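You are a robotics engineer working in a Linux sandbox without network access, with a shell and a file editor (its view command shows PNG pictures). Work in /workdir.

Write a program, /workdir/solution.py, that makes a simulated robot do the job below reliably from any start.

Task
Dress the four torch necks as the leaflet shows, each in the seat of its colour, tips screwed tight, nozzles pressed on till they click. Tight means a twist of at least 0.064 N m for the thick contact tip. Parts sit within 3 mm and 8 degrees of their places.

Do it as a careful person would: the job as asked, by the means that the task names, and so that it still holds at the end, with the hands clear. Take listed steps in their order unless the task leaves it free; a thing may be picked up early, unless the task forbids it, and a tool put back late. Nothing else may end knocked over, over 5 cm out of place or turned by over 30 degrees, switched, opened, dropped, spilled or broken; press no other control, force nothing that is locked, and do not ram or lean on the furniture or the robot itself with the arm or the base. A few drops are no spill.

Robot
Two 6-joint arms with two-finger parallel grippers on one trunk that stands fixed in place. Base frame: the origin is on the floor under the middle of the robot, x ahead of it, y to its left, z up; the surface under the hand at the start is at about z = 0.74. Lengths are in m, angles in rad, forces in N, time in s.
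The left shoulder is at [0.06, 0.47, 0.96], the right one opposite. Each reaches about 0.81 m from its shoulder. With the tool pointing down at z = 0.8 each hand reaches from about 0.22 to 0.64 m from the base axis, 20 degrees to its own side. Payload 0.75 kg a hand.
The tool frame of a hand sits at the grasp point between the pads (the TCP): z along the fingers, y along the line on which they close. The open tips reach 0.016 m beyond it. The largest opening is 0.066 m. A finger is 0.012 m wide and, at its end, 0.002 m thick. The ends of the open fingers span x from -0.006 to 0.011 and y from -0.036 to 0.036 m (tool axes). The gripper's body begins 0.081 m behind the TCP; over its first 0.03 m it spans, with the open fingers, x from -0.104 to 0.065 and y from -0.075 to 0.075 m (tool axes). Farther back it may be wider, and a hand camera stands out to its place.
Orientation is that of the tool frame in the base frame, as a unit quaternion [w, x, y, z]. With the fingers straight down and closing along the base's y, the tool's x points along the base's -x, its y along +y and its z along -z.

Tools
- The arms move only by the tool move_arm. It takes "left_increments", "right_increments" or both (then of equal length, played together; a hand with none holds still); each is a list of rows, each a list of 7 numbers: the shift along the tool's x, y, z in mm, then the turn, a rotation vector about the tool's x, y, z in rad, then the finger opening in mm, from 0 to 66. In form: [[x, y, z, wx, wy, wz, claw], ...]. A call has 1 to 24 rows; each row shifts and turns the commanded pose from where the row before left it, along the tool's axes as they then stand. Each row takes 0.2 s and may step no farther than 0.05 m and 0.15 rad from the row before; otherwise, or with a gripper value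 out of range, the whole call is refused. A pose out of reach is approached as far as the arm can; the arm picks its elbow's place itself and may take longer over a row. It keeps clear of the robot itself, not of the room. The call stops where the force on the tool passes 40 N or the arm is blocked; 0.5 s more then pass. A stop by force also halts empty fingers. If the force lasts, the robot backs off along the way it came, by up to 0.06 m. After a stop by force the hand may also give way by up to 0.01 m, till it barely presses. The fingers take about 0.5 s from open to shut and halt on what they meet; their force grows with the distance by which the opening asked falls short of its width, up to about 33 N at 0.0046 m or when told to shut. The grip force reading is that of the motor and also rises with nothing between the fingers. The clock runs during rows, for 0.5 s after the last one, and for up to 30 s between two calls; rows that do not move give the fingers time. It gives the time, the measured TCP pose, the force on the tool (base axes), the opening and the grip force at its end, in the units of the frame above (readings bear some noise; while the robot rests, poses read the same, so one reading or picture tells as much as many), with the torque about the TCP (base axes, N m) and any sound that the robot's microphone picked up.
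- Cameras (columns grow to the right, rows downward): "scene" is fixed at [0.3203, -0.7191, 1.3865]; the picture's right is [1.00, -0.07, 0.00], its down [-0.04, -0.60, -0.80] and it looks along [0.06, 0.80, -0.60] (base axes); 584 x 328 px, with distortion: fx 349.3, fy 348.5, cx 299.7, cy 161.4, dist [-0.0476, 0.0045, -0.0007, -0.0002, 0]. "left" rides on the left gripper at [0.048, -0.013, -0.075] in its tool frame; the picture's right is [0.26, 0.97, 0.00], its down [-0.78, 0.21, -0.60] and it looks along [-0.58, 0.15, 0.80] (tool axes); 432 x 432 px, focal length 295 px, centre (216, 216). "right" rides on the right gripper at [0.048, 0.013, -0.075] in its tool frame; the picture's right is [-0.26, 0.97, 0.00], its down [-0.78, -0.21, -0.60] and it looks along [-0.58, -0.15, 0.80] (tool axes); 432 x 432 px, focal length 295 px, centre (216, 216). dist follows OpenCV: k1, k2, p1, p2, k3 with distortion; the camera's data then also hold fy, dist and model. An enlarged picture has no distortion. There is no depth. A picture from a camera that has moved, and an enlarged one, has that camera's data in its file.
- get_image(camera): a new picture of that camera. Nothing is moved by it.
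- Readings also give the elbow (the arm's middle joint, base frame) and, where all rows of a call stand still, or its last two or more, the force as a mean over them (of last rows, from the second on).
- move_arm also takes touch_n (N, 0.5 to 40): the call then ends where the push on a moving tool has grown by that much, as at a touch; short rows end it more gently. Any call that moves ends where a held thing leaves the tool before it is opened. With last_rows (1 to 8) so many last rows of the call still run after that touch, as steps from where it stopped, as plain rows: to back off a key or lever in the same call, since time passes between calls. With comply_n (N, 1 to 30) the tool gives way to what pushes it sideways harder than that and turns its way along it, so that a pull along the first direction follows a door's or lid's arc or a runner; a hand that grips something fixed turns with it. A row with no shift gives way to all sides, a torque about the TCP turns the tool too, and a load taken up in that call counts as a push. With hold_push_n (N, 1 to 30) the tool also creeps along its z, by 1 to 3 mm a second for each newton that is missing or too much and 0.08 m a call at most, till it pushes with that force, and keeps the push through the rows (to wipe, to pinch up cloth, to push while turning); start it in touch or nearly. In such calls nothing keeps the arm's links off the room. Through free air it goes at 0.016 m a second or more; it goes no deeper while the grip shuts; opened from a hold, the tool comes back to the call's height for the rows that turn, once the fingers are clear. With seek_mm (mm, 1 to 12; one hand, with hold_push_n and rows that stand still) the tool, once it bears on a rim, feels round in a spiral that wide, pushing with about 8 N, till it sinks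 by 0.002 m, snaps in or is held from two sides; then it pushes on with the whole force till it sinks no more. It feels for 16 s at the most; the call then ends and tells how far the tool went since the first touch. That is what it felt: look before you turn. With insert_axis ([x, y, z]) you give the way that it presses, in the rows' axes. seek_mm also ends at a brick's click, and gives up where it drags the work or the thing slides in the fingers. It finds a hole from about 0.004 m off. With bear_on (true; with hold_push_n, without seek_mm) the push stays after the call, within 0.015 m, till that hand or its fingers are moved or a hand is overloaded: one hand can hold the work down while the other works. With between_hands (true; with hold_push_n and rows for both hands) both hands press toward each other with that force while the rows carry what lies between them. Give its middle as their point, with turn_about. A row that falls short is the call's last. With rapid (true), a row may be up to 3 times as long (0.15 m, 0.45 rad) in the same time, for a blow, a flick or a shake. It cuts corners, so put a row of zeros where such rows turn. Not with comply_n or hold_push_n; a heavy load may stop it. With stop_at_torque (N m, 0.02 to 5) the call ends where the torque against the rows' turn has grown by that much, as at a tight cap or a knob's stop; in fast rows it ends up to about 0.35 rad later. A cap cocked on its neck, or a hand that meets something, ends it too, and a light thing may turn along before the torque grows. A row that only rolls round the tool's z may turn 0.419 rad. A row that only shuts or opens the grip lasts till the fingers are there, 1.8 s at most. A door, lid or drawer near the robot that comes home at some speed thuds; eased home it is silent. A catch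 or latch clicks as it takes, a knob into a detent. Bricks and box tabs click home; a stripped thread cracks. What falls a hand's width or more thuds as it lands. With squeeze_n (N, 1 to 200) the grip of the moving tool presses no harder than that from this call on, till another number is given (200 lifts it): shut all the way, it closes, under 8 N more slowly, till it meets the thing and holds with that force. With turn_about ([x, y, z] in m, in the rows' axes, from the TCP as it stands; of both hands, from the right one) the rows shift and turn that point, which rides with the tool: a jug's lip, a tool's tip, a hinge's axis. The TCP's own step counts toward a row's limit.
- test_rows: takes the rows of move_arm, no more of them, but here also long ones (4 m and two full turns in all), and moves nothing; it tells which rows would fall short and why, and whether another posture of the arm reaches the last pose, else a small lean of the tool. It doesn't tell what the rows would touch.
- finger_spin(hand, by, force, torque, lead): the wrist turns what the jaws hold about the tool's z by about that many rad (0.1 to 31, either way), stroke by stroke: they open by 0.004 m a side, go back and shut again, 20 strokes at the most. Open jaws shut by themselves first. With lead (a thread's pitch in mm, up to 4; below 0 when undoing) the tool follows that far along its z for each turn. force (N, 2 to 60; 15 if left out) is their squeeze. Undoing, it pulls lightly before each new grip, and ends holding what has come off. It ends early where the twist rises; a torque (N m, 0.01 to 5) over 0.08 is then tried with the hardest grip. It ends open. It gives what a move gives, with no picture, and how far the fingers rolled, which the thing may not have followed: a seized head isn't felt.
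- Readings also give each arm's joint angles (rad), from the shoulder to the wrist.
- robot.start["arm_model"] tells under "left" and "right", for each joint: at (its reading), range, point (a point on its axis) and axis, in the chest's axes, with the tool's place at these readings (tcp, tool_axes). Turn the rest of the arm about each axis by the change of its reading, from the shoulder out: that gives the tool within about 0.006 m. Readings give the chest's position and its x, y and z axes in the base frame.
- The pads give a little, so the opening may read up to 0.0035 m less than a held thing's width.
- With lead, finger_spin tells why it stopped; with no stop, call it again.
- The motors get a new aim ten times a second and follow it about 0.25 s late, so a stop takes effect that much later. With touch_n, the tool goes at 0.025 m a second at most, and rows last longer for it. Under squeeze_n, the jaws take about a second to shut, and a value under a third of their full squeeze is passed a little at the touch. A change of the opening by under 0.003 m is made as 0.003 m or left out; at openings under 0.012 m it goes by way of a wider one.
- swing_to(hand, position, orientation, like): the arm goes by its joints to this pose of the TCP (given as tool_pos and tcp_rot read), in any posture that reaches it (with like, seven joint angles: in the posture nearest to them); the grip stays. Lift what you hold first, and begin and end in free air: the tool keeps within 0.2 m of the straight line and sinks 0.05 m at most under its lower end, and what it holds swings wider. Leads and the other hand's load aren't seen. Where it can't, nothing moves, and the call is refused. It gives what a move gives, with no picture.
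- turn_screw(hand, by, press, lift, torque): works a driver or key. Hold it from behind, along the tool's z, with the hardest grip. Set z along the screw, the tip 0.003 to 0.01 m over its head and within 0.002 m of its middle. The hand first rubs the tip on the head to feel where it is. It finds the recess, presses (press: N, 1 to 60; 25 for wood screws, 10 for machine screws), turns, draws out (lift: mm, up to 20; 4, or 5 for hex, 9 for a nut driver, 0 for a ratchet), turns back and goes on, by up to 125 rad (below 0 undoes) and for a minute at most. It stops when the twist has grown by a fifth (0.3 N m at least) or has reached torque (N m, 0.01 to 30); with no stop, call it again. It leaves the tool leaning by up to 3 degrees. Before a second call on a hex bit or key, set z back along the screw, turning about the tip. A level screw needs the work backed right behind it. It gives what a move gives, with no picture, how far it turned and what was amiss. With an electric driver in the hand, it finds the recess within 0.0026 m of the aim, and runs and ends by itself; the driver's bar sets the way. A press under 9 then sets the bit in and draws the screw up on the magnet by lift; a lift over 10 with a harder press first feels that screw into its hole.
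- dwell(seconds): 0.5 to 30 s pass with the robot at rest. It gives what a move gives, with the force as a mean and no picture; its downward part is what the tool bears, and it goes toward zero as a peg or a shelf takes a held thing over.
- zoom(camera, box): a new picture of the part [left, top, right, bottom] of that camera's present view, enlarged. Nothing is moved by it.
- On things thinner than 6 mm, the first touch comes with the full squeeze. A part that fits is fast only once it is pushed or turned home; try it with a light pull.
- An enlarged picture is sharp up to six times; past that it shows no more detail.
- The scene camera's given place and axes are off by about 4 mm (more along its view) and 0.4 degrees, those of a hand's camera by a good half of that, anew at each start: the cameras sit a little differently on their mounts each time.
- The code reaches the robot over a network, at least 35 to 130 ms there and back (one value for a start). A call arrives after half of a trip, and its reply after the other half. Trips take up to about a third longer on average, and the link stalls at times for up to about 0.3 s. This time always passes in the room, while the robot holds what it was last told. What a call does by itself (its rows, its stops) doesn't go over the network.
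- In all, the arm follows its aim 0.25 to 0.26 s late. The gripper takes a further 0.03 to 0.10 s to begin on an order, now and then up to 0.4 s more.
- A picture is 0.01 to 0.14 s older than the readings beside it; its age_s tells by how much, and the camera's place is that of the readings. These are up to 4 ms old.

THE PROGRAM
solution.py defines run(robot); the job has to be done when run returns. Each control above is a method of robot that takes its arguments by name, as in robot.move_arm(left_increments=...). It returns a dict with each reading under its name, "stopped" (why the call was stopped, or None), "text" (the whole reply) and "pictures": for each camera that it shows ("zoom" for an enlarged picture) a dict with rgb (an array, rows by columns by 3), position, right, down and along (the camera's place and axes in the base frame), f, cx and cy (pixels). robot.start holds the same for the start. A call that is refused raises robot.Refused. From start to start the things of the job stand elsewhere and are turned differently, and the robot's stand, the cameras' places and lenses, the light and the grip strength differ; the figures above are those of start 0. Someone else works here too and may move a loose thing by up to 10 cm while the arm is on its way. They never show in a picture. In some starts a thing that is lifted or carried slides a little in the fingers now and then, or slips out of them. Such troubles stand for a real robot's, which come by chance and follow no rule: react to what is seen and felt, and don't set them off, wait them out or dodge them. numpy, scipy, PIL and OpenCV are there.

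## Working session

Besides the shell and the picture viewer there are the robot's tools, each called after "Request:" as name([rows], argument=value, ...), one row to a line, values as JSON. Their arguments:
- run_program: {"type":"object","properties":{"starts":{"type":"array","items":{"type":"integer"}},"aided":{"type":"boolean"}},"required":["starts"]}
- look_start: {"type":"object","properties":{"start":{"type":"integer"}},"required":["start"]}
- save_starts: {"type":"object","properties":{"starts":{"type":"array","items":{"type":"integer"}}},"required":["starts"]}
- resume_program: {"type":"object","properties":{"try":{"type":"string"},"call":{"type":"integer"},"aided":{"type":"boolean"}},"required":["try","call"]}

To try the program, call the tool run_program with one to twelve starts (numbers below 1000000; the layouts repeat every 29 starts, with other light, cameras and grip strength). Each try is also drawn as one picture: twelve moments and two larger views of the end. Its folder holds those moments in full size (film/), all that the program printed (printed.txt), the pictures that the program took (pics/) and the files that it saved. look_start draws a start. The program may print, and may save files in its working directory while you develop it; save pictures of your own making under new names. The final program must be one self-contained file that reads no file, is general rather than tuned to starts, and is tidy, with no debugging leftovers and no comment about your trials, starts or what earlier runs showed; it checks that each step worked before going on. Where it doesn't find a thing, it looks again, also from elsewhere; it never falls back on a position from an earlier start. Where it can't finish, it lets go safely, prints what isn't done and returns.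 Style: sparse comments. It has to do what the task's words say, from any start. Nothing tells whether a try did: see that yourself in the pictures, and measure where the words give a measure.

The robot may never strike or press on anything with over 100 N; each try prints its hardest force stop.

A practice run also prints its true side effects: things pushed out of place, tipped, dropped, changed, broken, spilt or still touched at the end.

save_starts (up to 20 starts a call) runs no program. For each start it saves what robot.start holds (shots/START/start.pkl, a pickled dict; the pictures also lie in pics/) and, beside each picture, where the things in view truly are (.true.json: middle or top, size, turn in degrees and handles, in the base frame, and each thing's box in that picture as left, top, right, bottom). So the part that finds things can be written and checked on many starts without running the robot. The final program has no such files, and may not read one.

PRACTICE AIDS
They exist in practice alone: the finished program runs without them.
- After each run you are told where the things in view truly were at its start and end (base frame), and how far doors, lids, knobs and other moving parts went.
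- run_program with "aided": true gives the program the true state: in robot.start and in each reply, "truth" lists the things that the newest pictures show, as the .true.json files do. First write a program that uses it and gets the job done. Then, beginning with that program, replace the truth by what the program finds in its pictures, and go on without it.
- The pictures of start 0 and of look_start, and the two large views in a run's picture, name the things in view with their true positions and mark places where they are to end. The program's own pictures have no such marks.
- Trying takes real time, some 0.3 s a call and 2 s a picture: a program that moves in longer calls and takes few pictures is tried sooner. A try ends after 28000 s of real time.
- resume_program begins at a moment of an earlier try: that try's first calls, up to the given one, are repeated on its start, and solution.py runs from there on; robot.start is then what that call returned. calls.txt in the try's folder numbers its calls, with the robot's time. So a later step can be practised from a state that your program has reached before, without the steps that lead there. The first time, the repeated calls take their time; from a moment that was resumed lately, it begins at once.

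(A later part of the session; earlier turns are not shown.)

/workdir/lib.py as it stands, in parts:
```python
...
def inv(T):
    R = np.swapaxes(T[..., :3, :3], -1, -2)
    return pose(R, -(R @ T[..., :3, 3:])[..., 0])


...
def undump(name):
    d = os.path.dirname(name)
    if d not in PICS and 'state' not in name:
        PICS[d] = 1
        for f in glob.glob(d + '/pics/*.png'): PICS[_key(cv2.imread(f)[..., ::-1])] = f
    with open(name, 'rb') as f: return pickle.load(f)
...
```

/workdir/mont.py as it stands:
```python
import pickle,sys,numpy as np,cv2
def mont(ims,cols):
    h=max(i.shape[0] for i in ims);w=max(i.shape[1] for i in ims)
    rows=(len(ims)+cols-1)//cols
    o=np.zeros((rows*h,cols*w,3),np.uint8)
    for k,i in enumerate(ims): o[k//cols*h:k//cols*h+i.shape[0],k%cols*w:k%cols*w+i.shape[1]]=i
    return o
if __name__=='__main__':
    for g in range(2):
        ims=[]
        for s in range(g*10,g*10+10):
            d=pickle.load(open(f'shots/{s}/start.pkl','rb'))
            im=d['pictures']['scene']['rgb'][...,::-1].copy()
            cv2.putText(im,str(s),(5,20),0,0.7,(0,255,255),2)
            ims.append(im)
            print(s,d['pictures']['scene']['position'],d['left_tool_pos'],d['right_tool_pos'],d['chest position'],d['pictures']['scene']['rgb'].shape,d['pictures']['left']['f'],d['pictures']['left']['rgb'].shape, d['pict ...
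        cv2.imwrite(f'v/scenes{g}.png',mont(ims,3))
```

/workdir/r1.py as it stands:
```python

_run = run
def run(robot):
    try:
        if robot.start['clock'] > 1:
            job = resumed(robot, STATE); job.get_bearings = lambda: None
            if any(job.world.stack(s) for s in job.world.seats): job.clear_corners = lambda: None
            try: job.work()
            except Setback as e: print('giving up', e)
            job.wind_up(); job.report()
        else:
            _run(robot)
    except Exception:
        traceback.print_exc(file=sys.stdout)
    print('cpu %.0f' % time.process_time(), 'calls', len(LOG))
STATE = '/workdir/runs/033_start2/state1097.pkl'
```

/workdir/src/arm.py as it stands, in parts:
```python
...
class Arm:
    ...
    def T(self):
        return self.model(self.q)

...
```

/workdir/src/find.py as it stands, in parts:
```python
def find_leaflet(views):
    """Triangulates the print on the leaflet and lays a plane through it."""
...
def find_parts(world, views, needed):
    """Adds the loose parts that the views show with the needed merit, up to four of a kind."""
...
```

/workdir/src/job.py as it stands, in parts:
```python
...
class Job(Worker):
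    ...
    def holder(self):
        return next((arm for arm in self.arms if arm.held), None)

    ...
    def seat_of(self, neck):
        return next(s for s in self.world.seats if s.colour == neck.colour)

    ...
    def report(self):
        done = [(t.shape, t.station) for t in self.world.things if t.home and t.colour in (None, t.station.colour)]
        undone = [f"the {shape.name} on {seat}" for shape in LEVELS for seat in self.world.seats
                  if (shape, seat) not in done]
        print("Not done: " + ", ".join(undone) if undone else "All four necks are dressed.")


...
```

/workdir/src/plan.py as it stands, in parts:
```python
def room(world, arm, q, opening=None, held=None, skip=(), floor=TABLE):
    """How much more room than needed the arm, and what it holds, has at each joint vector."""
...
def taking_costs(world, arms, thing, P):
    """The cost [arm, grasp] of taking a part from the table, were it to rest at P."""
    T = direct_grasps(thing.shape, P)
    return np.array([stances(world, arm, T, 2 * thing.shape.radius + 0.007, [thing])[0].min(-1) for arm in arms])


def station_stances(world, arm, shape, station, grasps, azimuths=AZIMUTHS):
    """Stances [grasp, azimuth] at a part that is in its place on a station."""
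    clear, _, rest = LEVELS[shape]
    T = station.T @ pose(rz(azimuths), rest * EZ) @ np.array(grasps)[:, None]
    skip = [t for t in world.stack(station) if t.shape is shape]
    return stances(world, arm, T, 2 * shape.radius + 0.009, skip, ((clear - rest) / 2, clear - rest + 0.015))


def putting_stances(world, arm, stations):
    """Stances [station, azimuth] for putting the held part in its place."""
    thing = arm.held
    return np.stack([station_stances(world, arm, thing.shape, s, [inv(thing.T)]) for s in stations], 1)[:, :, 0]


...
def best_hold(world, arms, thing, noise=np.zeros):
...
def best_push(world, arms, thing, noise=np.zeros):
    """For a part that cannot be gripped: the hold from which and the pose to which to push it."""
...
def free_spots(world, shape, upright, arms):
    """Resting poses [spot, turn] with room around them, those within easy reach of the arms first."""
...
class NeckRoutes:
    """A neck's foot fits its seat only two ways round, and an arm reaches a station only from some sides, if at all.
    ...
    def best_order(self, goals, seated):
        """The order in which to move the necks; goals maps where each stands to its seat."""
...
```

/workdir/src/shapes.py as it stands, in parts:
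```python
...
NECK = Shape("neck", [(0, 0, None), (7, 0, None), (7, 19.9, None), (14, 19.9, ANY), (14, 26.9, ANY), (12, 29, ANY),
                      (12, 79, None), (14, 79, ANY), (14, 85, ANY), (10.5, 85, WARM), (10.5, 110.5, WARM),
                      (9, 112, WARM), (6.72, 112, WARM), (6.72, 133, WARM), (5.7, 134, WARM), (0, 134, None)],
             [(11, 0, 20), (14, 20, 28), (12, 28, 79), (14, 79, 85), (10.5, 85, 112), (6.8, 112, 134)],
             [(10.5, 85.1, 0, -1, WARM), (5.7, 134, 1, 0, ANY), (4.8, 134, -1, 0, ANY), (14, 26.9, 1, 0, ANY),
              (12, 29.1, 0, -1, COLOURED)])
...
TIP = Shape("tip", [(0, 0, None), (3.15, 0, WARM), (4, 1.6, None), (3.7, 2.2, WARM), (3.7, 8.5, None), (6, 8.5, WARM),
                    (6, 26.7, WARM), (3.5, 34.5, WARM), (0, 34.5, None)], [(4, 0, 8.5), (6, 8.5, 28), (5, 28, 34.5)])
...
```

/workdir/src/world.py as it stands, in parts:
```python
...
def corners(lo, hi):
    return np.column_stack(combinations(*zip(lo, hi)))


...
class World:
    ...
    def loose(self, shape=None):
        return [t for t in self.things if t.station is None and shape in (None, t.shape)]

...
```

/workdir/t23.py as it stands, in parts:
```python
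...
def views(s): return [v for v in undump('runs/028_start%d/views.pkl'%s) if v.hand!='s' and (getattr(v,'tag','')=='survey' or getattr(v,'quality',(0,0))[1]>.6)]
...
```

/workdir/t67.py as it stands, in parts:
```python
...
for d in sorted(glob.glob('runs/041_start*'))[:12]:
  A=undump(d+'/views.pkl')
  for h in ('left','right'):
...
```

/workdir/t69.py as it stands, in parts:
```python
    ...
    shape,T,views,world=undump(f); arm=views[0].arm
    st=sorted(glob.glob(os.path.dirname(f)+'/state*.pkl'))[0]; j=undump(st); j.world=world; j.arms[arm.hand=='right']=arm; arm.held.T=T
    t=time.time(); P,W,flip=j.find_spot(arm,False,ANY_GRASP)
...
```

```bash
cd /workdir && cat src/{kin,view,shapes,world,arm,bench,parts,find,plan,skills,job}.py > final.py && python - <<'EOF'
import ast, re, collections, builtins, symtable
src=open('final.py').read(); t=ast.parse(src)
names=collections.Counter()
for n in ast.walk(t):
    if isinstance(n, ast.Name) and isinstance(n.ctx, ast.Load): names[n.id]+=1
    if isinstance(n, ast.Attribute) and isinstance(n.ctx, ast.Load): names[n.attr]+=1
for n in ast.walk(t):
    if isinstance(n,(ast.FunctionDef,ast.ClassDef)) and not names[n.name] and not n.name.startswith('__'): print('unused def',n.name)
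    if isinstance(n, ast.Name) and isinstance(n.ctx, ast.Store) and not names[n.id] and n.id!='_': print('unused',n.id,n.lineno)
    if isinstance(n, ast.Attribute) and isinstance(n.ctx, ast.Store) and not names[n.attr]: print('unused attr',n.attr,n.lineno)
    if isinstance(n,(ast.Import,ast.ImportFrom)):
        for a in n.names:
            if not names[a.asname or a.name]: print('unused import',a.name)
for f in ast.walk(t):
    if isinstance(f, ast.FunctionDef):
        loads={n.id for n in ast.walk(f) if isinstance(n,ast.Name) and isinstance(n.ctx,ast.Load)}
        st={n.id for n in ast.walk(f) if isinstance(n,ast.Name) and isinstance(n.ctx,ast.Store)}|{a.arg for a in f.args.args}
        u=st-loads-{'_','self'}
        if u: print(f.name,'unused locals',u)
g={}; exec(compile(src,'final.py','exec'),g)
def walk(s):
    for x in s.get_symbols():
        if x.is_global() and x.is_referenced() and x.get_name() not in g and not hasattr(builtins,x.get_name()): print('undefined',x.get_name(),s.get_name())
    for c in s.get_children(): walk(c)
walk(symtable.symtable(src,'f','exec'))
print(len(src.splitlines()),len(src))
EOF
grep -n "#" final.py | cut -c1-150; grep -n "open(\|print(" final.py
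```

```text
edges unused locals {'pitch', 'eye'}
look unused locals {'azimuth'}
undefined i top
undefined lo top
undefined hi top
undefined a top
undefined b top
undefined tilt top
undefined height top
2418 117663
349:# The world frame has the base's heights, its origin under the middle of the rail and y along the rail.
461:# A finger's cross-sections in the tool frame: z, the range of x, the range of y beyond half the opening.
464:# Boxes of the right gripper's body: slide, camera, bracket, wrist.
467:# Balls round the gripper (centre, radius) that are to stay off the front edge (x, z) of the robot's deck.
537:# A fit or a plan that has no solution raises ValueError.
600:        # Things that were not found where expected, and those of them that are still kept clear of.
679:    # Spread of the errors: joint offsets, base pose, tool pose, sag of shoulder, elbow and wrist.
1252:# Kinds of part and whether they stand: as they are laid out, and as they may fall.
1377:        # The wrist passes its straight posture with all other joints at rest.
1431:# Heights of a part's lower end above the neck's: just clear of it, starting to fit closely, and at rest.
1959:            # The thread may take the tip with a jolt, or out of the fingers.
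2102:# Places on the table that are looked at: always, and while a part is missing.
2369:                print("setback:", setback)
2400:                print("setback:", setback)
2407:        print("Not done: " + ", ".join(undone) if undone else "All four necks are dressed.")
2415:        print("giving up:", setback)
```

```bash
cd /workdir && cat off.py; ls runs | tail -20; ls runs/042_start12 | head -20; ls runs/042_start12 | wc -l; df -h . | tail -1
```

```text
import numpy as np,cv2,pickle,sys
exec(open('/workdir/lib.py').read())
from mont import mont
def facing(v,X,half,hz,res):
    """rectify onto the vertical plane through X that faces the camera"""
    d=X-v.T[:3,3]; U=unit(np.cross(d,EZ))
    us=np.arange(-half,half,res); zs=np.arange(hz[1],hz[0],-res)
    P=X*(1,1,0)+us[None,:,None]*U+zs[:,None,None]*EZ
    im=np.clip(v.sample(v.rgb,v.project(P),cv2.BORDER_CONSTANT),0,255).astype('u1')[...,::-1].copy()
    for t in np.arange(-np.floor(half/.002),half/.002)*.002:
        k=int(round((t+half)/res)); big=round(t*1000)%10==0; cv2.line(im,(k,0),(k,12 if big else 6),(0,255,255))
        if big: cv2.putText(im,'%d'%round(t*1000),(k-8,24),0,0.35,(0,255,255))
    for t in np.arange(np.ceil(hz[0]/.002),hz[1]/.002)*.002:
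        k=int(round((hz[1]-t)/res)); big=round(t*1000)%10==0; cv2.line(im,(0,k),(12 if big else 6,k),(0,255,255))
        if big: cv2.putText(im,'%d'%round(t*1000),(13,k+3),0,0.35,(0,255,255))
    return im
def img(v,s=1): return draw(v,np.zeros((0,10)),s)
def flat(v,X,yaw,hu,hv,res):
    U=rz(yaw)[:,0]; V=rz(yaw)[:,1]
    us=np.arange(-hu,hu,res); vs=np.arange(hv,-hv,-res)
    P=X+us[None,:,None]*U+vs[:,None,None]*V
    im=np.clip(v.sample(v.rgb,v.project(P),cv2.BORDER_CONSTANT),0,255).astype('u1')[...,::-1].copy()
    for t in np.arange(-np.floor(hu/.001),hu/.001)*.001:
        k=int(round((t+hu)/res)); big=round(t*1000)%5==0; cv2.line(im,(k,0),(k,12 if big else 6),(0,255,255))
        if big: cv2.putText(im,'%d'%round(t*1000),(k-8,24),0,0.35,(0,255,255))
    for t in np.arange(-np.floor(hv/.001),hv/.001)*.001:
        k=int(round((hv-t)/res)); big=round(t*1000)%5==0; cv2.line(im,(0,k),(12 if big else 6,k),(0,255,255))
        if big: cv2.putText(im,'%d'%round(t*1000),(13,k+3),0,0.35,(0,255,255))
    return im
041_start3
041_start6
041_start8
041_start9
042_start12
042_start15
042_start17
042_start19
042_start29
042_start30
042_start33
042_start34
042_start36
042_start42
042_start45
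042_start6
043_start45
044_start45
045_start34
046_start34
calls.txt
f0111_table86.jpg
f0111_table86.pkl
f0119_hand.jpg
f0119_hand.pkl
f0134_table21.jpg
f0134_table21.pkl
f0182_table66.jpg
f0182_table66.pkl
f0191_hand.jpg
f0191_hand.pkl
f0203_table65.jpg
f0203_table65.pkl
f0206_table48.jpg
f0206_table48.pkl
f0206_table84.jpg
f0206_table84.pkl
f0210_table65.jpg
f0210_table65.pkl
f0237_refit.jpg
518
/dev/vda        252G   10G   72G  13% /
```

```bash
cd /workdir && cat > eq1.py <<'EOF'
import sys, glob, os
d=sys.argv[1]
S=''.join(open(f'{d}/{m}.py').read() for m in 'kin view shapes world arm bench parts find plan skills job dev'.split())
exec(S)
JOB=None
run_='runs/042_start30'
st=sorted(glob.glob(run_+'/state*.pkl'))
j=undump(st[0]); views=undump(run_+'/views.pkl'); w=j.world
L=find_leaflet(views); print('leaf',L.corners.sum().round(7))
w.things=[t for t in w.things if t.station]
find_parts(w,views,1.1); print([(t.shape.name[0],round(float(t.T.sum()),5)) for t in w.loose()])
print('spots',round(float(np.sum(free_spots(w,TIP,False,j.arms)[:20])),6))
print('tc',[np.minimum(taking_costs(w,j.arms,t,t.T),9).sum().round(5) for t in w.loose()][:8])
t=w.loose(TIP)[0]; h=best_hold(w,j.arms,t); print(round(float(h.cost),6)); h,e=best_push(w,j.arms,t); print(round(float(h.cost),6))
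R=NeckRoutes(w,j.arms); necks=[t for t in w.things if t.shape is NECK]
o=R.best_order({t.station:j.seat_of(t) for t in necks},[]); print(round(float(o[0]),6),[w.pockets.index(s) for s in o[1]])
for f in st:
    j=undump(f)
    if j.holder():
        a=j.holder(); 
        if 'putting_stances' in globals(): c,fl=putting_stances(j.world,a,j.world.seats)
        else: c,fl=np.array([station_stances(j.world,a,a.held.shape,s,[inv(a.held.T)]) for s in j.world.seats])[:,:,0].swapaxes(0,1)
        print(c.shape,np.minimum(c,9).sum().round(5),fl.sum(),room(j.world,a,a.q,held=a.held).round(7),end='; ')
        if f>st[8]: break
j=undump(st[-1]); j.report()
EOF
python eq1.py src_old8 > eq_a.txt 2>&1 & python eq1.py src > eq_b.txt 2>&1; wait; cat eq_b.txt | cut -c1-600; echo; diff eq_a.txt eq_b.txt && echo same
```

```text
leaf 7.027502
[('r', 4.32464), ('r', 4.7772), ('r', 4.78361), ('r', 4.8652), ('n', 1.16354), ('n', 1.29789), ('n', -1.24085), ('n', 1.70614), ('d', 4.40413), ('d', 4.4645), ('d', 4.67674), ('d', 4.171), ('t', 2.83687), ('t', 2.81785), ('t', 2.57716), ('t', 2.84164)]
spots 170.28
tc [np.float64(36.23669), np.float64(10.84107), np.float64(65.34405), np.float64(72.0), np.float64(90.0), np.float64(90.0), np.float64(69.54793), np.float64(45.94512)]
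0.292768
1.137061
16.356371 [1, 3, 0, 2]
(4, 72) 2168.84881 288.0 0.0184595; (4, 72) 1818.47322 168.0 0.0052186; All four necks are dressed.

same
```

```bash
cd /workdir && ./mk r1.py
```

```text
(no output)
```

Request:
run_program(starts=[31,32,35,37,38,39,40,41,43,44,46,47])

```text
start 31: the program ran to its end; ended at 2652 s after 1448 calls; force stops 1, the hardest at 40 N; side effects: none; picture: runs/047_start31/film.png
truly, at the start (base frame, m): white torch neck middle [0.45, 0.265, 0.811], turned -70.0 degrees; insulator ring middle [0.294, 0.054, 0.745], turned 19.0 degrees; gas diffuser middle [0.309, -0.252, 0.749], turned -55.0 degrees; blue torch neck middle [0.31, 0.265, 0.811], turned -125.0 degrees; insulator ring middle [0.415, 0.007, 0.745], turned -100.0 degrees; gas diffuser middle [0.325, -0.311, 0.749], turned 38.0 degrees; red torch neck middle [0.52, 0.265, 0.811], turned -30.0 degrees; insulator ring middle [0.432, 0.202, 0.745], turned -157.0 degrees; gas diffuser middle [0.412, 0.071, 0.749], turned 173.0 degrees; green torch neck middle [0.38, 0.265, 0.811], turned -90.0 degrees; insulator ring middle [0.265, -0.097, 0.745], turned -54.0 degrees; gas diffuser middle [0.266, -0.047, 0.749], turned -13.0 degrees; thick contact tip middle [0.595, 0.282, 0.746], turned -159.0 degrees; wide gas nozzle middle [0.571, -0.047, 0.754], turned -93.0 degrees; thick contact tip middle [0.569, -0.208, 0.746], turned -33.0 degrees; wide gas nozzle middle [0.274, -0.183, 0.754], turned -88.0 degrees
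truly, at the end (base frame, m): white torch neck middle [0.475, 0.128, 0.819], turned -91.0 degrees; insulator ring middle [0.475, -0.088, 0.842], turned -3.0 degrees; blue torch neck middle [0.475, 0.056, 0.819], turned 89.0 degrees; insulator ring middle [0.475, -0.016, 0.842], turned -103.0 degrees; red torch neck middle [0.475, -0.016, 0.819], turned 89.0 degrees; insulator ring middle [0.475, 0.056, 0.842], turned -106.0 degrees; green torch neck middle [0.475, -0.088, 0.819], turned 90.0 degrees; insulator ring middle [0.475, 0.128, 0.842], turned -58.0 degrees; thick contact tip middle [0.475, 0.128, 0.895], turned 142.0 degrees; wide gas nozzle middle [0.475, -0.088, 0.881], turned -177.0 degrees; thick contact tip middle [0.475, -0.088, 0.895], turned -131.0 degrees; wide gas nozzle middle [0.475, 0.056, 0.88], turned -161.0 degrees; wide gas nozzle middle [0.475, 0.128, 0.88], turned 95.0 degrees; wide gas nozzle middle [0.475, -0.016, 0.881], turned -156.0 degrees; yellow roll box middle [0.285, -0.44, 0.755], turned -82.0 degrees; yellow hose plug middle [0.29, 0.49, 0.747], turned -180.0 degrees
setback: stopped in row 4 (left hand): the force on the tool passed its limit at 40 N (the readings are from after the stop); the commanded pose is now the measured one
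setback: the nozzle is not where it was seen
All four necks are dressed.
cpu 184 calls 1448

start 32: the program ran to its end; ended at 2643 s after 1511 calls; force stops 0; side effects: none; picture: runs/047_start32/film.png
truly, at the start (base frame, m): white torch neck middle [0.5, 0.265, 0.811], turned -70.0 degrees; insulator ring middle [0.64, 0.127, 0.745], turned 4.0 degrees; gas diffuser middle [0.603, -0.168, 0.749], turned 12.0 degrees; blue torch neck middle [0.36, 0.265, 0.811], turned -125.0 degrees; insulator ring middle [0.507, 0.345, 0.745], turned -32.0 degrees; gas diffuser middle [0.34, -0.291, 0.749], turned 84.0 degrees; red torch neck middle [0.57, 0.265, 0.811], turned -30.0 degrees; insulator ring middle [0.596, 0.201, 0.745], turned 34.0 degrees; gas diffuser middle [0.344, -0.109, 0.749], turned 168.0 degrees; green torch neck middle [0.43, 0.265, 0.811], turned -90.0 degrees; insulator ring middle [0.455, 0.166, 0.745], turned 174.0 degrees; gas diffuser middle [0.461, 0.076, 0.749], turned 106.0 degrees; thick contact tip middle [0.328, 0.072, 0.746], turned 75.0 degrees; wide gas nozzle middle [0.419, -0.147, 0.754], turned 102.0 degrees; thick contact tip middle [0.291, -0.159, 0.746], turned 22.0 degrees; wide gas nozzle middle [0.639, -0.227, 0.754], turned 36.0 degrees
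truly, at the end (base frame, m): white torch neck middle [0.525, 0.128, 0.819], turned -91.0 degrees; insulator ring middle [0.525, -0.088, 0.842], turned 37.0 degrees; blue torch neck middle [0.525, 0.056, 0.819], turned -91.0 degrees; insulator ring middle [0.525, 0.056, 0.842], turned -120.0 degrees; red torch neck middle [0.525, -0.016, 0.819], turned -90.0 degrees; insulator ring middle [0.525, -0.016, 0.842], turned 29.0 degrees; green torch neck middle [0.525, -0.088, 0.819], turned 90.0 degrees; insulator ring middle [0.525, 0.128, 0.842], turned 117.0 degrees; wide gas nozzle middle [0.525, -0.088, 0.881], turned -140.0 degrees; wide gas nozzle middle [0.525, 0.056, 0.88], turned -162.0 degrees; thick contact tip middle [0.525, -0.088, 0.895], turned -140.0 degrees; wide gas nozzle middle [0.525, 0.128, 0.88], turned -144.0 degrees; thick contact tip middle [0.525, 0.128, 0.895], turned 132.0 degrees; wide gas nozzle middle [0.524, -0.016, 0.881], turned -158.0 degrees; yellow roll box middle [0.335, -0.44, 0.755], turned -82.0 degrees; blue tip box middle [0.33, -0.538, 0.752], turned -96.0 degrees
setback: the ring is not where it was seen
All four necks are dressed.
cpu 126 calls 1511

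start 35: the program ran to its end; ended at 1590 s after 937 calls; force stops 0; side effects: none; picture: runs/047_start35/film.png
truly, at the start (base frame, m): white torch neck middle [0.5, 0.365, 0.811], turned -70.0 degrees; insulator ring middle [0.295, 0.425, 0.745], turned 98.0 degrees; gas diffuser middle [0.525, -0.117, 0.749], turned -36.0 degrees; blue torch neck middle [0.36, 0.365, 0.811], turned -125.0 degrees; insulator ring middle [0.45, 0.468, 0.745], turned 46.0 degrees; gas diffuser middle [0.404, -0.174, 0.749], turned 138.0 degrees; red torch neck middle [0.57, 0.365, 0.811], turned -30.0 degrees; insulator ring middle [0.617, 0.08, 0.745], turned -116.0 degrees; gas diffuser middle [0.358, -0.111, 0.749], turned 173.0 degrees; green torch neck middle [0.43, 0.365, 0.811], turned -90.0 degrees; insulator ring middle [0.366, 0.016, 0.745], turned 165.0 degrees; gas diffuser middle [0.599, 0.029, 0.749], turned 113.0 degrees; thick contact tip middle [0.427, 0.008, 0.746], turned 140.0 degrees; wide gas nozzle middle [0.464, 0.043, 0.754], turned -90.0 degrees; thick contact tip middle [0.633, -0.056, 0.746], turned 73.0 degrees; wide gas nozzle middle [0.482, -0.083, 0.754], turned -99.0 degrees
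truly, at the end (base frame, m): white torch neck middle [0.525, 0.228, 0.819], turned -90.0 degrees; gas diffuser middle [0.525, -0.117, 0.749], turned -36.0 degrees; blue torch neck middle [0.525, 0.156, 0.819], turned -90.0 degrees; insulator ring middle [0.525, 0.228, 0.852], turned -76.0 degrees; gas diffuser middle [0.404, -0.174, 0.749], turned 138.0 degrees; red torch neck middle [0.525, 0.084, 0.819], turned -90.0 degrees; insulator ring middle [0.525, 0.085, 0.842], turned 25.0 degrees; gas diffuser middle [0.358, -0.111, 0.749], turned 173.0 degrees; green torch neck middle [0.525, 0.012, 0.819], turned 90.0 degrees; insulator ring middle [0.525, 0.156, 0.842], turned -170.0 degrees; gas diffuser middle [0.329, 0.05, 0.749], turned 109.0 degrees; thick contact tip middle [0.427, 0.008, 0.746], turned 140.0 degrees; wide gas nozzle middle [0.353, 0.237, 0.754], turned -90.0 degrees; thick contact tip middle [0.351, -0.176, 0.746], turned -63.0 degrees; wide gas nozzle middle [0.482, -0.083, 0.754], turned -99.0 degrees; thick contact tip middle [0.337, 0.094, 0.746], turned -2.0 degrees
setback: stopped in row 19 (left hand): the held thing left the tool; the commanded pose is now the measured one
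setback: a ring is missing
setback: a ring is missing
setback: a ring is missing
setback: a ring is missing
setback: a ring is missing
setback: a ring is missing
setback: a ring is missing
setback: a ring is missing
giving up: a ring is missing
Not done: the ring on the green seat, the diffuser on the white seat, the diffuser on the blue seat, the diffuser on the red seat, the diffuser on the green seat, the tip on the white seat, the tip on the blue seat, the tip on the red seat, the tip on the green seat, the nozzle on the white seat, the nozzle on the blue seat, the nozzle on the red seat, the nozzle on the green seat
cpu 195 calls 937

start 37: the program ran to its end; ended at 2868 s after 1527 calls; force stops 0; side effects: none; picture: runs/047_start37/film.png
truly, at the start (base frame, m): white torch neck middle [0.5, 0.315, 0.811], turned -70.0 degrees; insulator ring middle [0.568, 0.437, 0.745], turned 24.0 degrees; gas diffuser middle [0.329, 0.111, 0.749], turned -51.0 degrees; blue torch neck middle [0.36, 0.315, 0.811], turned -125.0 degrees; insulator ring middle [0.377, 0.411, 0.745], turned 41.0 degrees; gas diffuser middle [0.364, 0.056, 0.749], turned 15.0 degrees; red torch neck middle [0.57, 0.315, 0.811], turned -30.0 degrees; insulator ring middle [0.594, 0.137, 0.745], turned 92.0 degrees; gas diffuser middle [0.28, 0.01, 0.749], turned -18.0 degrees; green torch neck middle [0.43, 0.315, 0.811], turned -90.0 degrees; insulator ring middle [0.583, -0.068, 0.745], turned 80.0 degrees; gas diffuser middle [0.594, 0.071, 0.749], turned -110.0 degrees; thick contact tip middle [0.454, 0.353, 0.746], turned 71.0 degrees; wide gas nozzle middle [0.376, -0.08, 0.754], turned 131.0 degrees; thick contact tip middle [0.344, -0.009, 0.746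], turned 123.0 degrees; wide gas nozzle middle [0.391, -0.18, 0.754], turned -121.0 degrees
truly, at the end (base frame, m): white torch neck middle [0.525, 0.178, 0.819], turned -92.0 degrees; insulator ring middle [0.525, 0.106, 0.842], turned -40.0 degrees; blue torch neck middle [0.525, 0.106, 0.819], turned 89.0 degrees; insulator ring middle [0.525, 0.179, 0.842], turned 165.0 degrees; red torch neck middle [0.525, 0.034, 0.819], turned 90.0 degrees; insulator ring middle [0.525, 0.035, 0.842], turned -151.0 degrees; green torch neck middle [0.525, -0.038, 0.819], turned 89.0 degrees; insulator ring middle [0.525, -0.038, 0.842], turned -55.0 degrees; wide gas nozzle middle [0.525, 0.178, 0.881], turned 176.0 degrees; thick contact tip middle [0.525, -0.038, 0.895], turned -165.0 degrees; wide gas nozzle middle [0.525, 0.106, 0.88], turned -163.0 degrees; wide gas nozzle middle [0.525, 0.033, 0.881], turned -150.0 degrees; wide gas nozzle middle [0.525, -0.038, 0.881], turned -137.0 degrees; blue tip box middle [0.33, -0.488, 0.752], turned -96.0 degrees; yellow roll box middle [0.335, -0.39, 0.755], turned -82.0 degrees; orange nozzle box middle [0.425, -0.475, 0.755], turned -86.0 degrees
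All four necks are dressed.
cpu 209 calls 1527

start 38: the program ran to its end; ended at 3072 s after 1624 calls; force stops 0; side effects: none; picture: runs/047_start38/film.png
truly, at the start (base frame, m): white torch neck middle [0.5, 0.065, 0.811], turned -70.0 degrees; insulator ring middle [0.46, -0.047, 0.745], turned -167.0 degrees; gas diffuser middle [0.416, -0.316, 0.749], turned -74.0 degrees; blue torch neck middle [0.36, 0.065, 0.811], turned -125.0 degrees; insulator ring middle [0.316, -0.01, 0.745], turned -49.0 degrees; gas diffuser middle [0.598, -0.3, 0.749], turned -29.0 degrees; red torch neck middle [0.57, 0.065, 0.811], turned -30.0 degrees; insulator ring middle [0.352, -0.266, 0.745], turned -69.0 degrees; gas diffuser middle [0.595, -0.151, 0.749], turned -33.0 degrees; green torch neck middle [0.43, 0.065, 0.811], turned -90.0 degrees; insulator ring middle [0.423, -0.391, 0.745], turned 96.0 degrees; gas diffuser middle [0.551, -0.428, 0.749], turned -10.0 degrees; thick contact tip middle [0.435, 0.156, 0.746], turned -13.0 degrees; wide gas nozzle middle [0.488, -0.484, 0.754], turned -175.0 degrees; thick contact tip middle [0.379, -0.051, 0.746], turned 120.0 degrees; wide gas nozzle middle [0.323, -0.18, 0.754], turned -171.0 degrees
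truly, at the end (base frame, m): white torch neck middle [0.525, -0.072, 0.819], turned -91.0 degrees; insulator ring middle [0.525, -0.144, 0.842], turned -117.0 degrees; blue torch neck middle [0.525, -0.144, 0.819], turned -91.0 degrees; insulator ring middle [0.525, -0.071, 0.842], turned -107.0 degrees; red torch neck middle [0.525, -0.216, 0.819], turned -91.0 degrees; insulator ring middle [0.525, -0.288, 0.842], turned 37.0 degrees; green torch neck middle [0.525, -0.288, 0.819], turned -91.0 degrees; insulator ring middle [0.526, -0.216, 0.842], turned -121.0 degrees; wide gas nozzle middle [0.525, -0.216, 0.881], turned -161.0 degrees; wide gas nozzle middle [0.525, -0.144, 0.88], turned -158.0 degrees; wide gas nozzle middle [0.525, -0.288, 0.88], turned -162.0 degrees; thick contact tip middle [0.525, -0.288, 0.895], turned -127.0 degrees; wide gas nozzle middle [0.525, -0.072, 0.881], turned 5.0 degrees; yellow roll box middle [0.335, -0.64, 0.755], turned -82.0 degrees; blue hose plug middle [0.295, 0.29, 0.747], turned -180.0 degrees; yellow hose plug middle [0.34, 0.29, 0.747], turned -180.0 degrees
setback: the hand does not get to the diffuser
setback: the fingers have missed the tip
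All four necks are dressed.
cpu 519 calls 1624

start 39: the program ran to its end; ended at 2982 s after 1541 calls; force stops 0; side effects: none; picture: runs/047_start39/film.png
truly, at the start (base frame, m): white torch neck middle [0.45, 0.365, 0.811], turned -70.0 degrees; insulator ring middle [0.267, -0.088, 0.745], turned 29.0 degrees; gas diffuser middle [0.363, -0.187, 0.749], turned 11.0 degrees; blue torch neck middle [0.31, 0.365, 0.811], turned -125.0 degrees; insulator ring middle [0.38, 0.287, 0.745], turned -1.0 degrees; gas diffuser middle [0.301, 0.18, 0.749], turned 121.0 degrees; red torch neck middle [0.52, 0.365, 0.811], turned -30.0 degrees; insulator ring middle [0.604, 0.31, 0.745], turned -80.0 degrees; gas diffuser middle [0.332, -0.111, 0.749], turned 140.0 degrees; green torch neck middle [0.38, 0.365, 0.811], turned -90.0 degrees; insulator ring middle [0.391, 0.029, 0.745], turned 13.0 degrees; thick contact tip middle [0.267, 0.425, 0.746], turned 7.0 degrees; wide gas nozzle middle [0.366, -0.04, 0.754], turned -17.0 degrees; thick contact tip middle [0.441, -0.103, 0.746], turned -7.0 degrees; wide gas nozzle middle [0.577, -0.045, 0.754], turned 30.0 degrees; thick contact tip middle [0.577, 0.085, 0.746], turned -71.0 degrees
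truly, at the end (base frame, m): white torch neck middle [0.475, 0.228, 0.819], turned -91.0 degrees; insulator ring middle [0.475, 0.084, 0.842], turned 63.0 degrees; blue torch neck middle [0.475, 0.156, 0.819], turned -91.0 degrees; red torch neck middle [0.475, 0.084, 0.819], turned -90.0 degrees; insulator ring middle [0.475, 0.156, 0.842], turned -87.0 degrees; green torch neck middle [0.475, 0.012, 0.819], turned 89.0 degrees; insulator ring middle [0.475, 0.012, 0.842], turned 3.0 degrees; wide gas nozzle middle [0.476, 0.156, 0.881], turned 79.0 degrees; thick contact tip middle [0.475, 0.012, 0.895], turned -119.0 degrees; wide gas nozzle middle [0.475, 0.084, 0.88], turned -157.0 degrees; wide gas nozzle middle [0.475, 0.012, 0.881], turned -85.0 degrees; wide gas nozzle middle [0.475, 0.228, 0.881], turned -165.0 degrees; blue tip box middle [0.28, -0.438, 0.752], turned -96.0 degrees; orange nozzle box middle [0.375, -0.425, 0.755], turned -86.0 degrees; yellow roll box middle [0.285, -0.34, 0.755], turned -82.0 degrees; brown carton left bottom flap middle [0.313, -0.59, 0.748], turned to 0.0 degrees (shut 90.0, open 0.0)
truly, parts that move: brown carton left bottom flap turns from 90 (shut) to 0 (open) degrees: 0 at the start, 0 to 0 on the way, 0 at the end
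setback: the nozzle is not where it was seen
setback: the tip is not where it was seen
setback: stopped in row 5 (left hand): the held thing left the tool; the commanded pose is now the measured one
setback: the nozzle is not where it was seen
All four necks are dressed.
cpu 434 calls 1541

start 40: the program ran to its end; ended at 2736 s after 1536 calls; force stops 0; side effects: none; picture: runs/047_start40/film.png
truly, at the start (base frame, m): white torch neck middle [0.5, 0.065, 0.811], turned -70.0 degrees; insulator ring middle [0.341, -0.029, 0.745], turned -18.0 degrees; gas diffuser middle [0.642, -0.335, 0.749], turned 22.0 degrees; blue torch neck middle [0.36, 0.065, 0.811], turned -125.0 degrees; insulator ring middle [0.619, -0.06, 0.745], turned 138.0 degrees; gas diffuser middle [0.363, -0.173, 0.749], turned 96.0 degrees; red torch neck middle [0.57, 0.065, 0.811], turned -30.0 degrees; insulator ring middle [0.593, -0.403, 0.745], turned 50.0 degrees; gas diffuser middle [0.625, -0.141, 0.749], turned 139.0 degrees; green torch neck middle [0.43, 0.065, 0.811], turned -90.0 degrees; insulator ring middle [0.419, -0.007, 0.745], turned 79.0 degrees; gas diffuser middle [0.544, -0.363, 0.749], turned -78.0 degrees; thick contact tip middle [0.285, -0.177, 0.746], turned 107.0 degrees; wide gas nozzle middle [0.401, -0.452, 0.754], turned 44.0 degrees; thick contact tip middle [0.325, -0.121, 0.746], turned 103.0 degrees; wide gas nozzle middle [0.561, -0.482, 0.754], turned 141.0 degrees
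truly, at the end (base frame, m): white torch neck middle [0.525, -0.072, 0.819], turned -91.0 degrees; insulator ring middle [0.526, -0.144, 0.842], turned -63.0 degrees; gas diffuser middle [0.525, -0.144, 0.873], turned 92.0 degrees; blue torch neck middle [0.525, -0.144, 0.819], turned -91.0 degrees; insulator ring middle [0.525, -0.072, 0.842], turned 122.0 degrees; red torch neck middle [0.525, -0.216, 0.819], turned -91.0 degrees; insulator ring middle [0.525, -0.216, 0.842], turned 59.0 degrees; green torch neck middle [0.525, -0.288, 0.819], turned -90.0 degrees; insulator ring middle [0.525, -0.288, 0.842], turned 61.0 degrees; gas diffuser middle [0.525, -0.072, 0.873], turned -174.0 degrees; thick contact tip middle [0.525, -0.288, 0.895], turned -171.0 degrees; wide gas nozzle middle [0.525, -0.144, 0.881], turned -145.0 degrees; thick contact tip middle [0.525, -0.144, 0.895], turned -155.0 degrees; wide gas nozzle middle [0.525, -0.072, 0.881], turned -159.0 degrees; thick contact tip middle [0.525, -0.072, 0.895], turned 23.0 degrees; wide gas nozzle middle [0.525, -0.216, 0.88], turned -168.0 degrees
setback: the ring is not where it was seen
setback: the ring does not go onto the white seat
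All four necks are dressed.
cpu 142 calls 1536

start 41: the program ran to its end; ended at 3834 s after 2147 calls; force stops 0; side effects: none; picture: runs/047_start41/film.png
truly, at the start (base frame, m): white torch neck middle [0.5, 0.265, 0.811], turned -70.0 degrees; insulator ring middle [0.331, 0.199, 0.745], turned -124.0 degrees; gas diffuser middle [0.584, -0.16, 0.749], turned -42.0 degrees; blue torch neck middle [0.36, 0.265, 0.811], turned -125.0 degrees; insulator ring middle [0.368, 0.061, 0.745], turned -148.0 degrees; gas diffuser middle [0.594, 0.084, 0.749], turned -30.0 degrees; red torch neck middle [0.57, 0.265, 0.811], turned -30.0 degrees; insulator ring middle [0.423, -0.146, 0.745], turned 71.0 degrees; gas diffuser middle [0.298, -0.02, 0.749], turned -70.0 degrees; green torch neck middle [0.43, 0.265, 0.811], turned -90.0 degrees; insulator ring middle [0.29, -0.142, 0.745], turned 150.0 degrees; gas diffuser middle [0.414, 0.157, 0.749], turned 55.0 degrees; thick contact tip middle [0.426, -0.289, 0.746], turned 147.0 degrees; wide gas nozzle middle [0.501, -0.24, 0.754], turned -55.0 degrees; thick contact tip middle [0.354, -0.177, 0.746], turned -71.0 degrees; wide gas nozzle middle [0.509, -0.196, 0.754], turned 132.0 degrees
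truly, at the end (base frame, m): white torch neck middle [0.525, 0.128, 0.819], turned -91.0 degrees; insulator ring middle [0.526, 0.056, 0.842], turned 121.0 degrees; blue torch neck middle [0.525, 0.056, 0.819], turned 89.0 degrees; insulator ring middle [0.525, 0.128, 0.842], turned -154.0 degrees; red torch neck middle [0.525, -0.016, 0.819], turned 89.0 degrees; insulator ring middle [0.525, -0.088, 0.842], turned -150.0 degrees; green torch neck middle [0.525, -0.088, 0.819], turned 89.0 degrees; insulator ring middle [0.525, -0.016, 0.842], turned -93.0 degrees; thick contact tip middle [0.525, -0.088, 0.895], turned 178.0 degrees; wide gas nozzle middle [0.526, 0.128, 0.881], turned 67.0 degrees; wide gas nozzle middle [0.525, 0.056, 0.881], turned -147.0 degrees; wide gas nozzle middle [0.526, -0.015, 0.881], turned -145.0 degrees; wide gas nozzle middle [0.525, -0.088, 0.881], turned -140.0 degrees; yellow roll box middle [0.335, -0.44, 0.755], turned -82.0 degrees; blue tip box middle [0.33, -0.538, 0.752], turned -96.0 degrees; yellow hose plug middle [0.34, 0.49, 0.747], turned -180.0 degrees
setback: the red neck has slipped
setback: the red neck is not where it was seen
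setback: a neck is missing
setback: out of reach
setback: the ring is not where it was seen
setback: the tip is not where it was seen
setback: the nozzle is not where it was seen
All four necks are dressed.
cpu 384 calls 2147

start 43: the program ran to its end; ended at 2816 s after 1499 calls; force stops 0; side effects: none; picture: runs/047_start43/film.png
truly, at the start (base frame, m): white torch neck middle [0.45, 0.315, 0.811], turned -70.0 degrees; gas diffuser middle [0.492, -0.145, 0.749], turned 160.0 degrees; blue torch neck middle [0.31, 0.315, 0.811], turned -125.0 degrees; insulator ring middle [0.432, 0.37, 0.745], turned -149.0 degrees; gas diffuser middle [0.55, 0.027, 0.749], turned -23.0 degrees; red torch neck middle [0.52, 0.315, 0.811], turned -30.0 degrees; insulator ring middle [0.253, -0.06, 0.745], turned 180.0 degrees; gas diffuser middle [0.612, -0.176, 0.749], turned -46.0 degrees; green torch neck middle [0.38, 0.315, 0.811], turned -90.0 degrees; insulator ring middle [0.342, 0.203, 0.745], turned -117.0 degrees; gas diffuser middle [0.552, 0.159, 0.749], turned 162.0 degrees; thick contact tip middle [0.58, 0.213, 0.746], turned 139.0 degrees; wide gas nozzle middle [0.545, -0.253, 0.754], turned 139.0 degrees; thick contact tip middle [0.528, 0.207, 0.746], turned -132.0 degrees; wide gas nozzle middle [0.287, -0.162, 0.754], turned -129.0 degrees; wide gas nozzle middle [0.568, -0.061, 0.754], turned -123.0 degrees
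truly, at the end (base frame, m): white torch neck middle [0.475, 0.178, 0.819], turned -90.0 degrees; insulator ring middle [0.475, 0.034, 0.842], turned 176.0 degrees; blue torch neck middle [0.475, 0.106, 0.819], turned -92.0 degrees; insulator ring middle [0.475, 0.106, 0.842], turned 69.0 degrees; red torch neck middle [0.475, 0.034, 0.819], turned -90.0 degrees; insulator ring middle [0.475, -0.038, 0.842], turned 119.0 degrees; green torch neck middle [0.475, -0.038, 0.819], turned 89.0 degrees; insulator ring middle [0.475, 0.178, 0.842], turned 29.0 degrees; wide gas nozzle middle [0.475, -0.038, 0.881], turned -136.0 degrees; thick contact tip middle [0.475, 0.034, 0.895], turned 150.0 degrees; wide gas nozzle middle [0.475, 0.106, 0.881], turned -82.0 degrees; thick contact tip middle [0.475, -0.038, 0.895], turned 40.0 degrees; wide gas nozzle middle [0.476, 0.177, 0.881], turned 171.0 degrees; wide gas nozzle middle [0.475, 0.035, 0.881], turned -159.0 degrees; blue tip box middle [0.28, -0.488, 0.752], turned -96.0 degrees; yellow roll box middle [0.285, -0.39, 0.755], turned -82.0 degrees
setback: the nozzle is not where it was seen
setback: stopped in row 7 (right hand): the held thing left the tool; the commanded pose is now the measured one
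setback: the nozzle is not where it was seen
All four necks are dressed.
cpu 167 calls 1499

start 44: the program ran to its end; ended at 3115 s after 1763 calls; force stops 2, the hardest at 53 N; side effects: none; picture: runs/047_start44/film.png
truly, at the start (base frame, m): white torch neck middle [0.5, 0.265, 0.811], turned -70.0 degrees; insulator ring middle [0.45, -0.104, 0.745], turned 147.0 degrees; blue torch neck middle [0.36, 0.265, 0.811], turned -125.0 degrees; insulator ring middle [0.614, 0.127, 0.745], turned 76.0 degrees; gas diffuser middle [0.595, -0.08, 0.749], turned 9.0 degrees; red torch neck middle [0.57, 0.265, 0.811], turned -30.0 degrees; insulator ring middle [0.422, -0.156, 0.745], turned -88.0 degrees; gas diffuser middle [0.61, -0.277, 0.749], turned 108.0 degrees; green torch neck middle [0.43, 0.265, 0.811], turned -90.0 degrees; insulator ring middle [0.558, -0.241, 0.745], turned -135.0 degrees; gas diffuser middle [0.629, -0.135, 0.749], turned -80.0 degrees; thick contact tip middle [0.337, -0.034, 0.746], turned -102.0 degrees; wide gas nozzle middle [0.295, -0.13, 0.754], turned -46.0 degrees; thick contact tip middle [0.363, -0.156, 0.746], turned -128.0 degrees; wide gas nozzle middle [0.319, -0.221, 0.754], turned -1.0 degrees; thick contact tip middle [0.42, -0.097, 0.746], turned 168.0 degrees
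truly, at the end (base frame, m): white torch neck middle [0.525, 0.128, 0.819], turned -91.0 degrees; insulator ring middle [0.525, -0.015, 0.842], turned 178.0 degrees; blue torch neck middle [0.525, 0.056, 0.819], turned -91.0 degrees; insulator ring middle [0.525, 0.128, 0.842], turned 31.0 degrees; red torch neck middle [0.525, -0.016, 0.819], turned -90.0 degrees; insulator ring middle [0.525, 0.056, 0.842], turned -170.0 degrees; green torch neck middle [0.525, -0.088, 0.819], turned 89.0 degrees; insulator ring middle [0.525, -0.088, 0.842], turned -122.0 degrees; wide gas nozzle middle [0.525, 0.056, 0.881], turned -119.0 degrees; thick contact tip middle [0.525, -0.088, 0.895], turned -168.0 degrees; wide gas nozzle middle [0.525, -0.016, 0.88], turned -148.0 degrees; wide gas nozzle middle [0.525, -0.088, 0.88], turned -137.0 degrees; thick contact tip middle [0.525, 0.128, 0.895], turned 156.0 degrees; wide gas nozzle middle [0.525, 0.128, 0.881], turned -76.0 degrees; yellow roll box middle [0.335, -0.44, 0.755], turned -82.0 degrees; blue hose plug middle [0.295, 0.49, 0.747], turned -180.0 degrees
setback: stopped in row 4 (right hand): the force on the tool passed its limit at 49 N (the readings are from after the stop); the commanded pose is now the measured one
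setback: stopped in row 3 (right hand): the force on the tool passed its limit at 53 N (the readings are from after the stop); the commanded pose is now the measured one
setback: the diffuser is not where it was seen
All four necks are dressed.
cpu 247 calls 1763

start 46: the program ran to its end; ended at 2787 s after 1493 calls; force stops 0; side effects: none; picture: runs/047_start46/film.png
truly, at the start (base frame, m): white torch neck middle [0.45, 0.115, 0.811], turned -70.0 degrees; insulator ring middle [0.308, -0.003, 0.745], turned 18.0 degrees; gas diffuser middle [0.37, -0.325, 0.749], turned -101.0 degrees; blue torch neck middle [0.31, 0.115, 0.811], turned -125.0 degrees; insulator ring middle [0.573, -0.154, 0.745], turned -27.0 degrees; gas diffuser middle [0.289, -0.263, 0.749], turned -158.0 degrees; red torch neck middle [0.52, 0.115, 0.811], turned -30.0 degrees; insulator ring middle [0.557, -0.047, 0.745], turned -104.0 degrees; gas diffuser middle [0.404, -0.124, 0.749], turned 54.0 degrees; green torch neck middle [0.38, 0.115, 0.811], turned -90.0 degrees; insulator ring middle [0.573, -0.219, 0.745], turned 77.0 degrees; gas diffuser middle [0.676, -0.467, 0.749], turned 74.0 degrees; thick contact tip middle [0.47, 0.213, 0.746], turned -179.0 degrees; wide gas nozzle middle [0.412, -0.2, 0.754], turned -116.0 degrees; thick contact tip middle [0.557, -0.102, 0.746], turned 90.0 degrees; wide gas nozzle middle [0.296, -0.172, 0.754], turned -1.0 degrees
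truly, at the end (base frame, m): white torch neck middle [0.475, -0.022, 0.819], turned -91.0 degrees; insulator ring middle [0.476, -0.021, 0.842], turned 17.0 degrees; gas diffuser middle [0.476, -0.021, 0.873], turned -25.0 degrees; blue torch neck middle [0.475, -0.094, 0.819], turned -90.0 degrees; green torch neck middle [0.475, -0.238, 0.819], turned -90.0 degrees; insulator ring middle [0.476, -0.238, 0.842], turned 39.0 degrees; gas diffuser middle [0.475, -0.094, 0.873], turned 93.0 degrees; thick contact tip middle [0.475, -0.022, 0.895], turned 132.0 degrees; thick contact tip middle [0.475, -0.238, 0.895], turned -162.0 degrees; wide gas nozzle middle [0.475, -0.166, 0.88], turned -165.0 degrees; wide gas nozzle middle [0.475, -0.238, 0.88], turned -145.0 degrees; yellow roll box middle [0.285, -0.59, 0.755], turned -82.0 degrees; yellow hose plug middle [0.29, 0.341, 0.747], turned -180.0 degrees; blue hose plug middle [0.245, 0.341, 0.747], turned -180.0 degrees; red hose plug middle [0.335, 0.341, 0.747], turned -180.0 degrees; shipping label middle [0.5, -0.635, 0.815], turned -90.0 degrees
setback: the ring is not where it was seen
All four necks are dressed.
cpu 212 calls 1493

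start 47: the program ran to its end; ended at 2777 s after 1489 calls; force stops 0; side effects: none; picture: runs/047_start47/film.png
truly, at the start (base frame, m): white torch neck middle [0.5, 0.065, 0.811], turned -70.0 degrees; insulator ring middle [0.471, -0.001, 0.745], turned 145.0 degrees; gas diffuser middle [0.594, -0.369, 0.749], turned -2.0 degrees; blue torch neck middle [0.36, 0.065, 0.811], turned -125.0 degrees; insulator ring middle [0.468, -0.057, 0.745], turned -56.0 degrees; gas diffuser middle [0.422, -0.355, 0.749], turned -64.0 degrees; red torch neck middle [0.57, 0.065, 0.811], turned -30.0 degrees; insulator ring middle [0.35, -0.155, 0.745], turned -84.0 degrees; gas diffuser middle [0.603, -0.197, 0.749], turned -86.0 degrees; green torch neck middle [0.43, 0.065, 0.811], turned -90.0 degrees; insulator ring middle [0.314, -0.245, 0.745], turned 12.0 degrees; gas diffuser middle [0.637, -0.341, 0.749], turned 114.0 degrees; thick contact tip middle [0.447, -0.18, 0.746], turned -60.0 degrees; wide gas nozzle middle [0.302, -0.388, 0.754], turned -11.0 degrees; thick contact tip middle [0.485, -0.366, 0.746], turned -67.0 degrees; wide gas nozzle middle [0.402, -0.412, 0.754], turned 180.0 degrees
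truly, at the end (base frame, m): white torch neck middle [0.525, -0.072, 0.819], turned -90.0 degrees; gas diffuser middle [0.525, -0.144, 0.873], turned 35.0 degrees; blue torch neck middle [0.525, -0.144, 0.819], turned -90.0 degrees; insulator ring middle [0.525, -0.072, 0.842], turned -56.0 degrees; red torch neck middle [0.525, -0.216, 0.819], turned -91.0 degrees; insulator ring middle [0.525, -0.288, 0.842], turned -180.0 degrees; green torch neck middle [0.525, -0.288, 0.819], turned -90.0 degrees; insulator ring middle [0.525, -0.216, 0.842], turned -124.0 degrees; gas diffuser middle [0.525, -0.071, 0.873], turned 172.0 degrees; thick contact tip middle [0.525, -0.288, 0.895], turned -36.0 degrees; wide gas nozzle middle [0.525, -0.288, 0.88], turned -161.0 degrees; thick contact tip middle [0.525, -0.144, 0.895], turned -155.0 degrees; wide gas nozzle middle [0.526, -0.071, 0.881], turned -174.0 degrees; thick contact tip middle [0.525, -0.072, 0.895], turned -125.0 degrees; wide gas nozzle middle [0.526, -0.215, 0.881], turned -159.0 degrees; yellow roll box middle [0.335, -0.64, 0.755], turned -82.0 degrees
All four necks are dressed.
cpu 135 calls 1489
```

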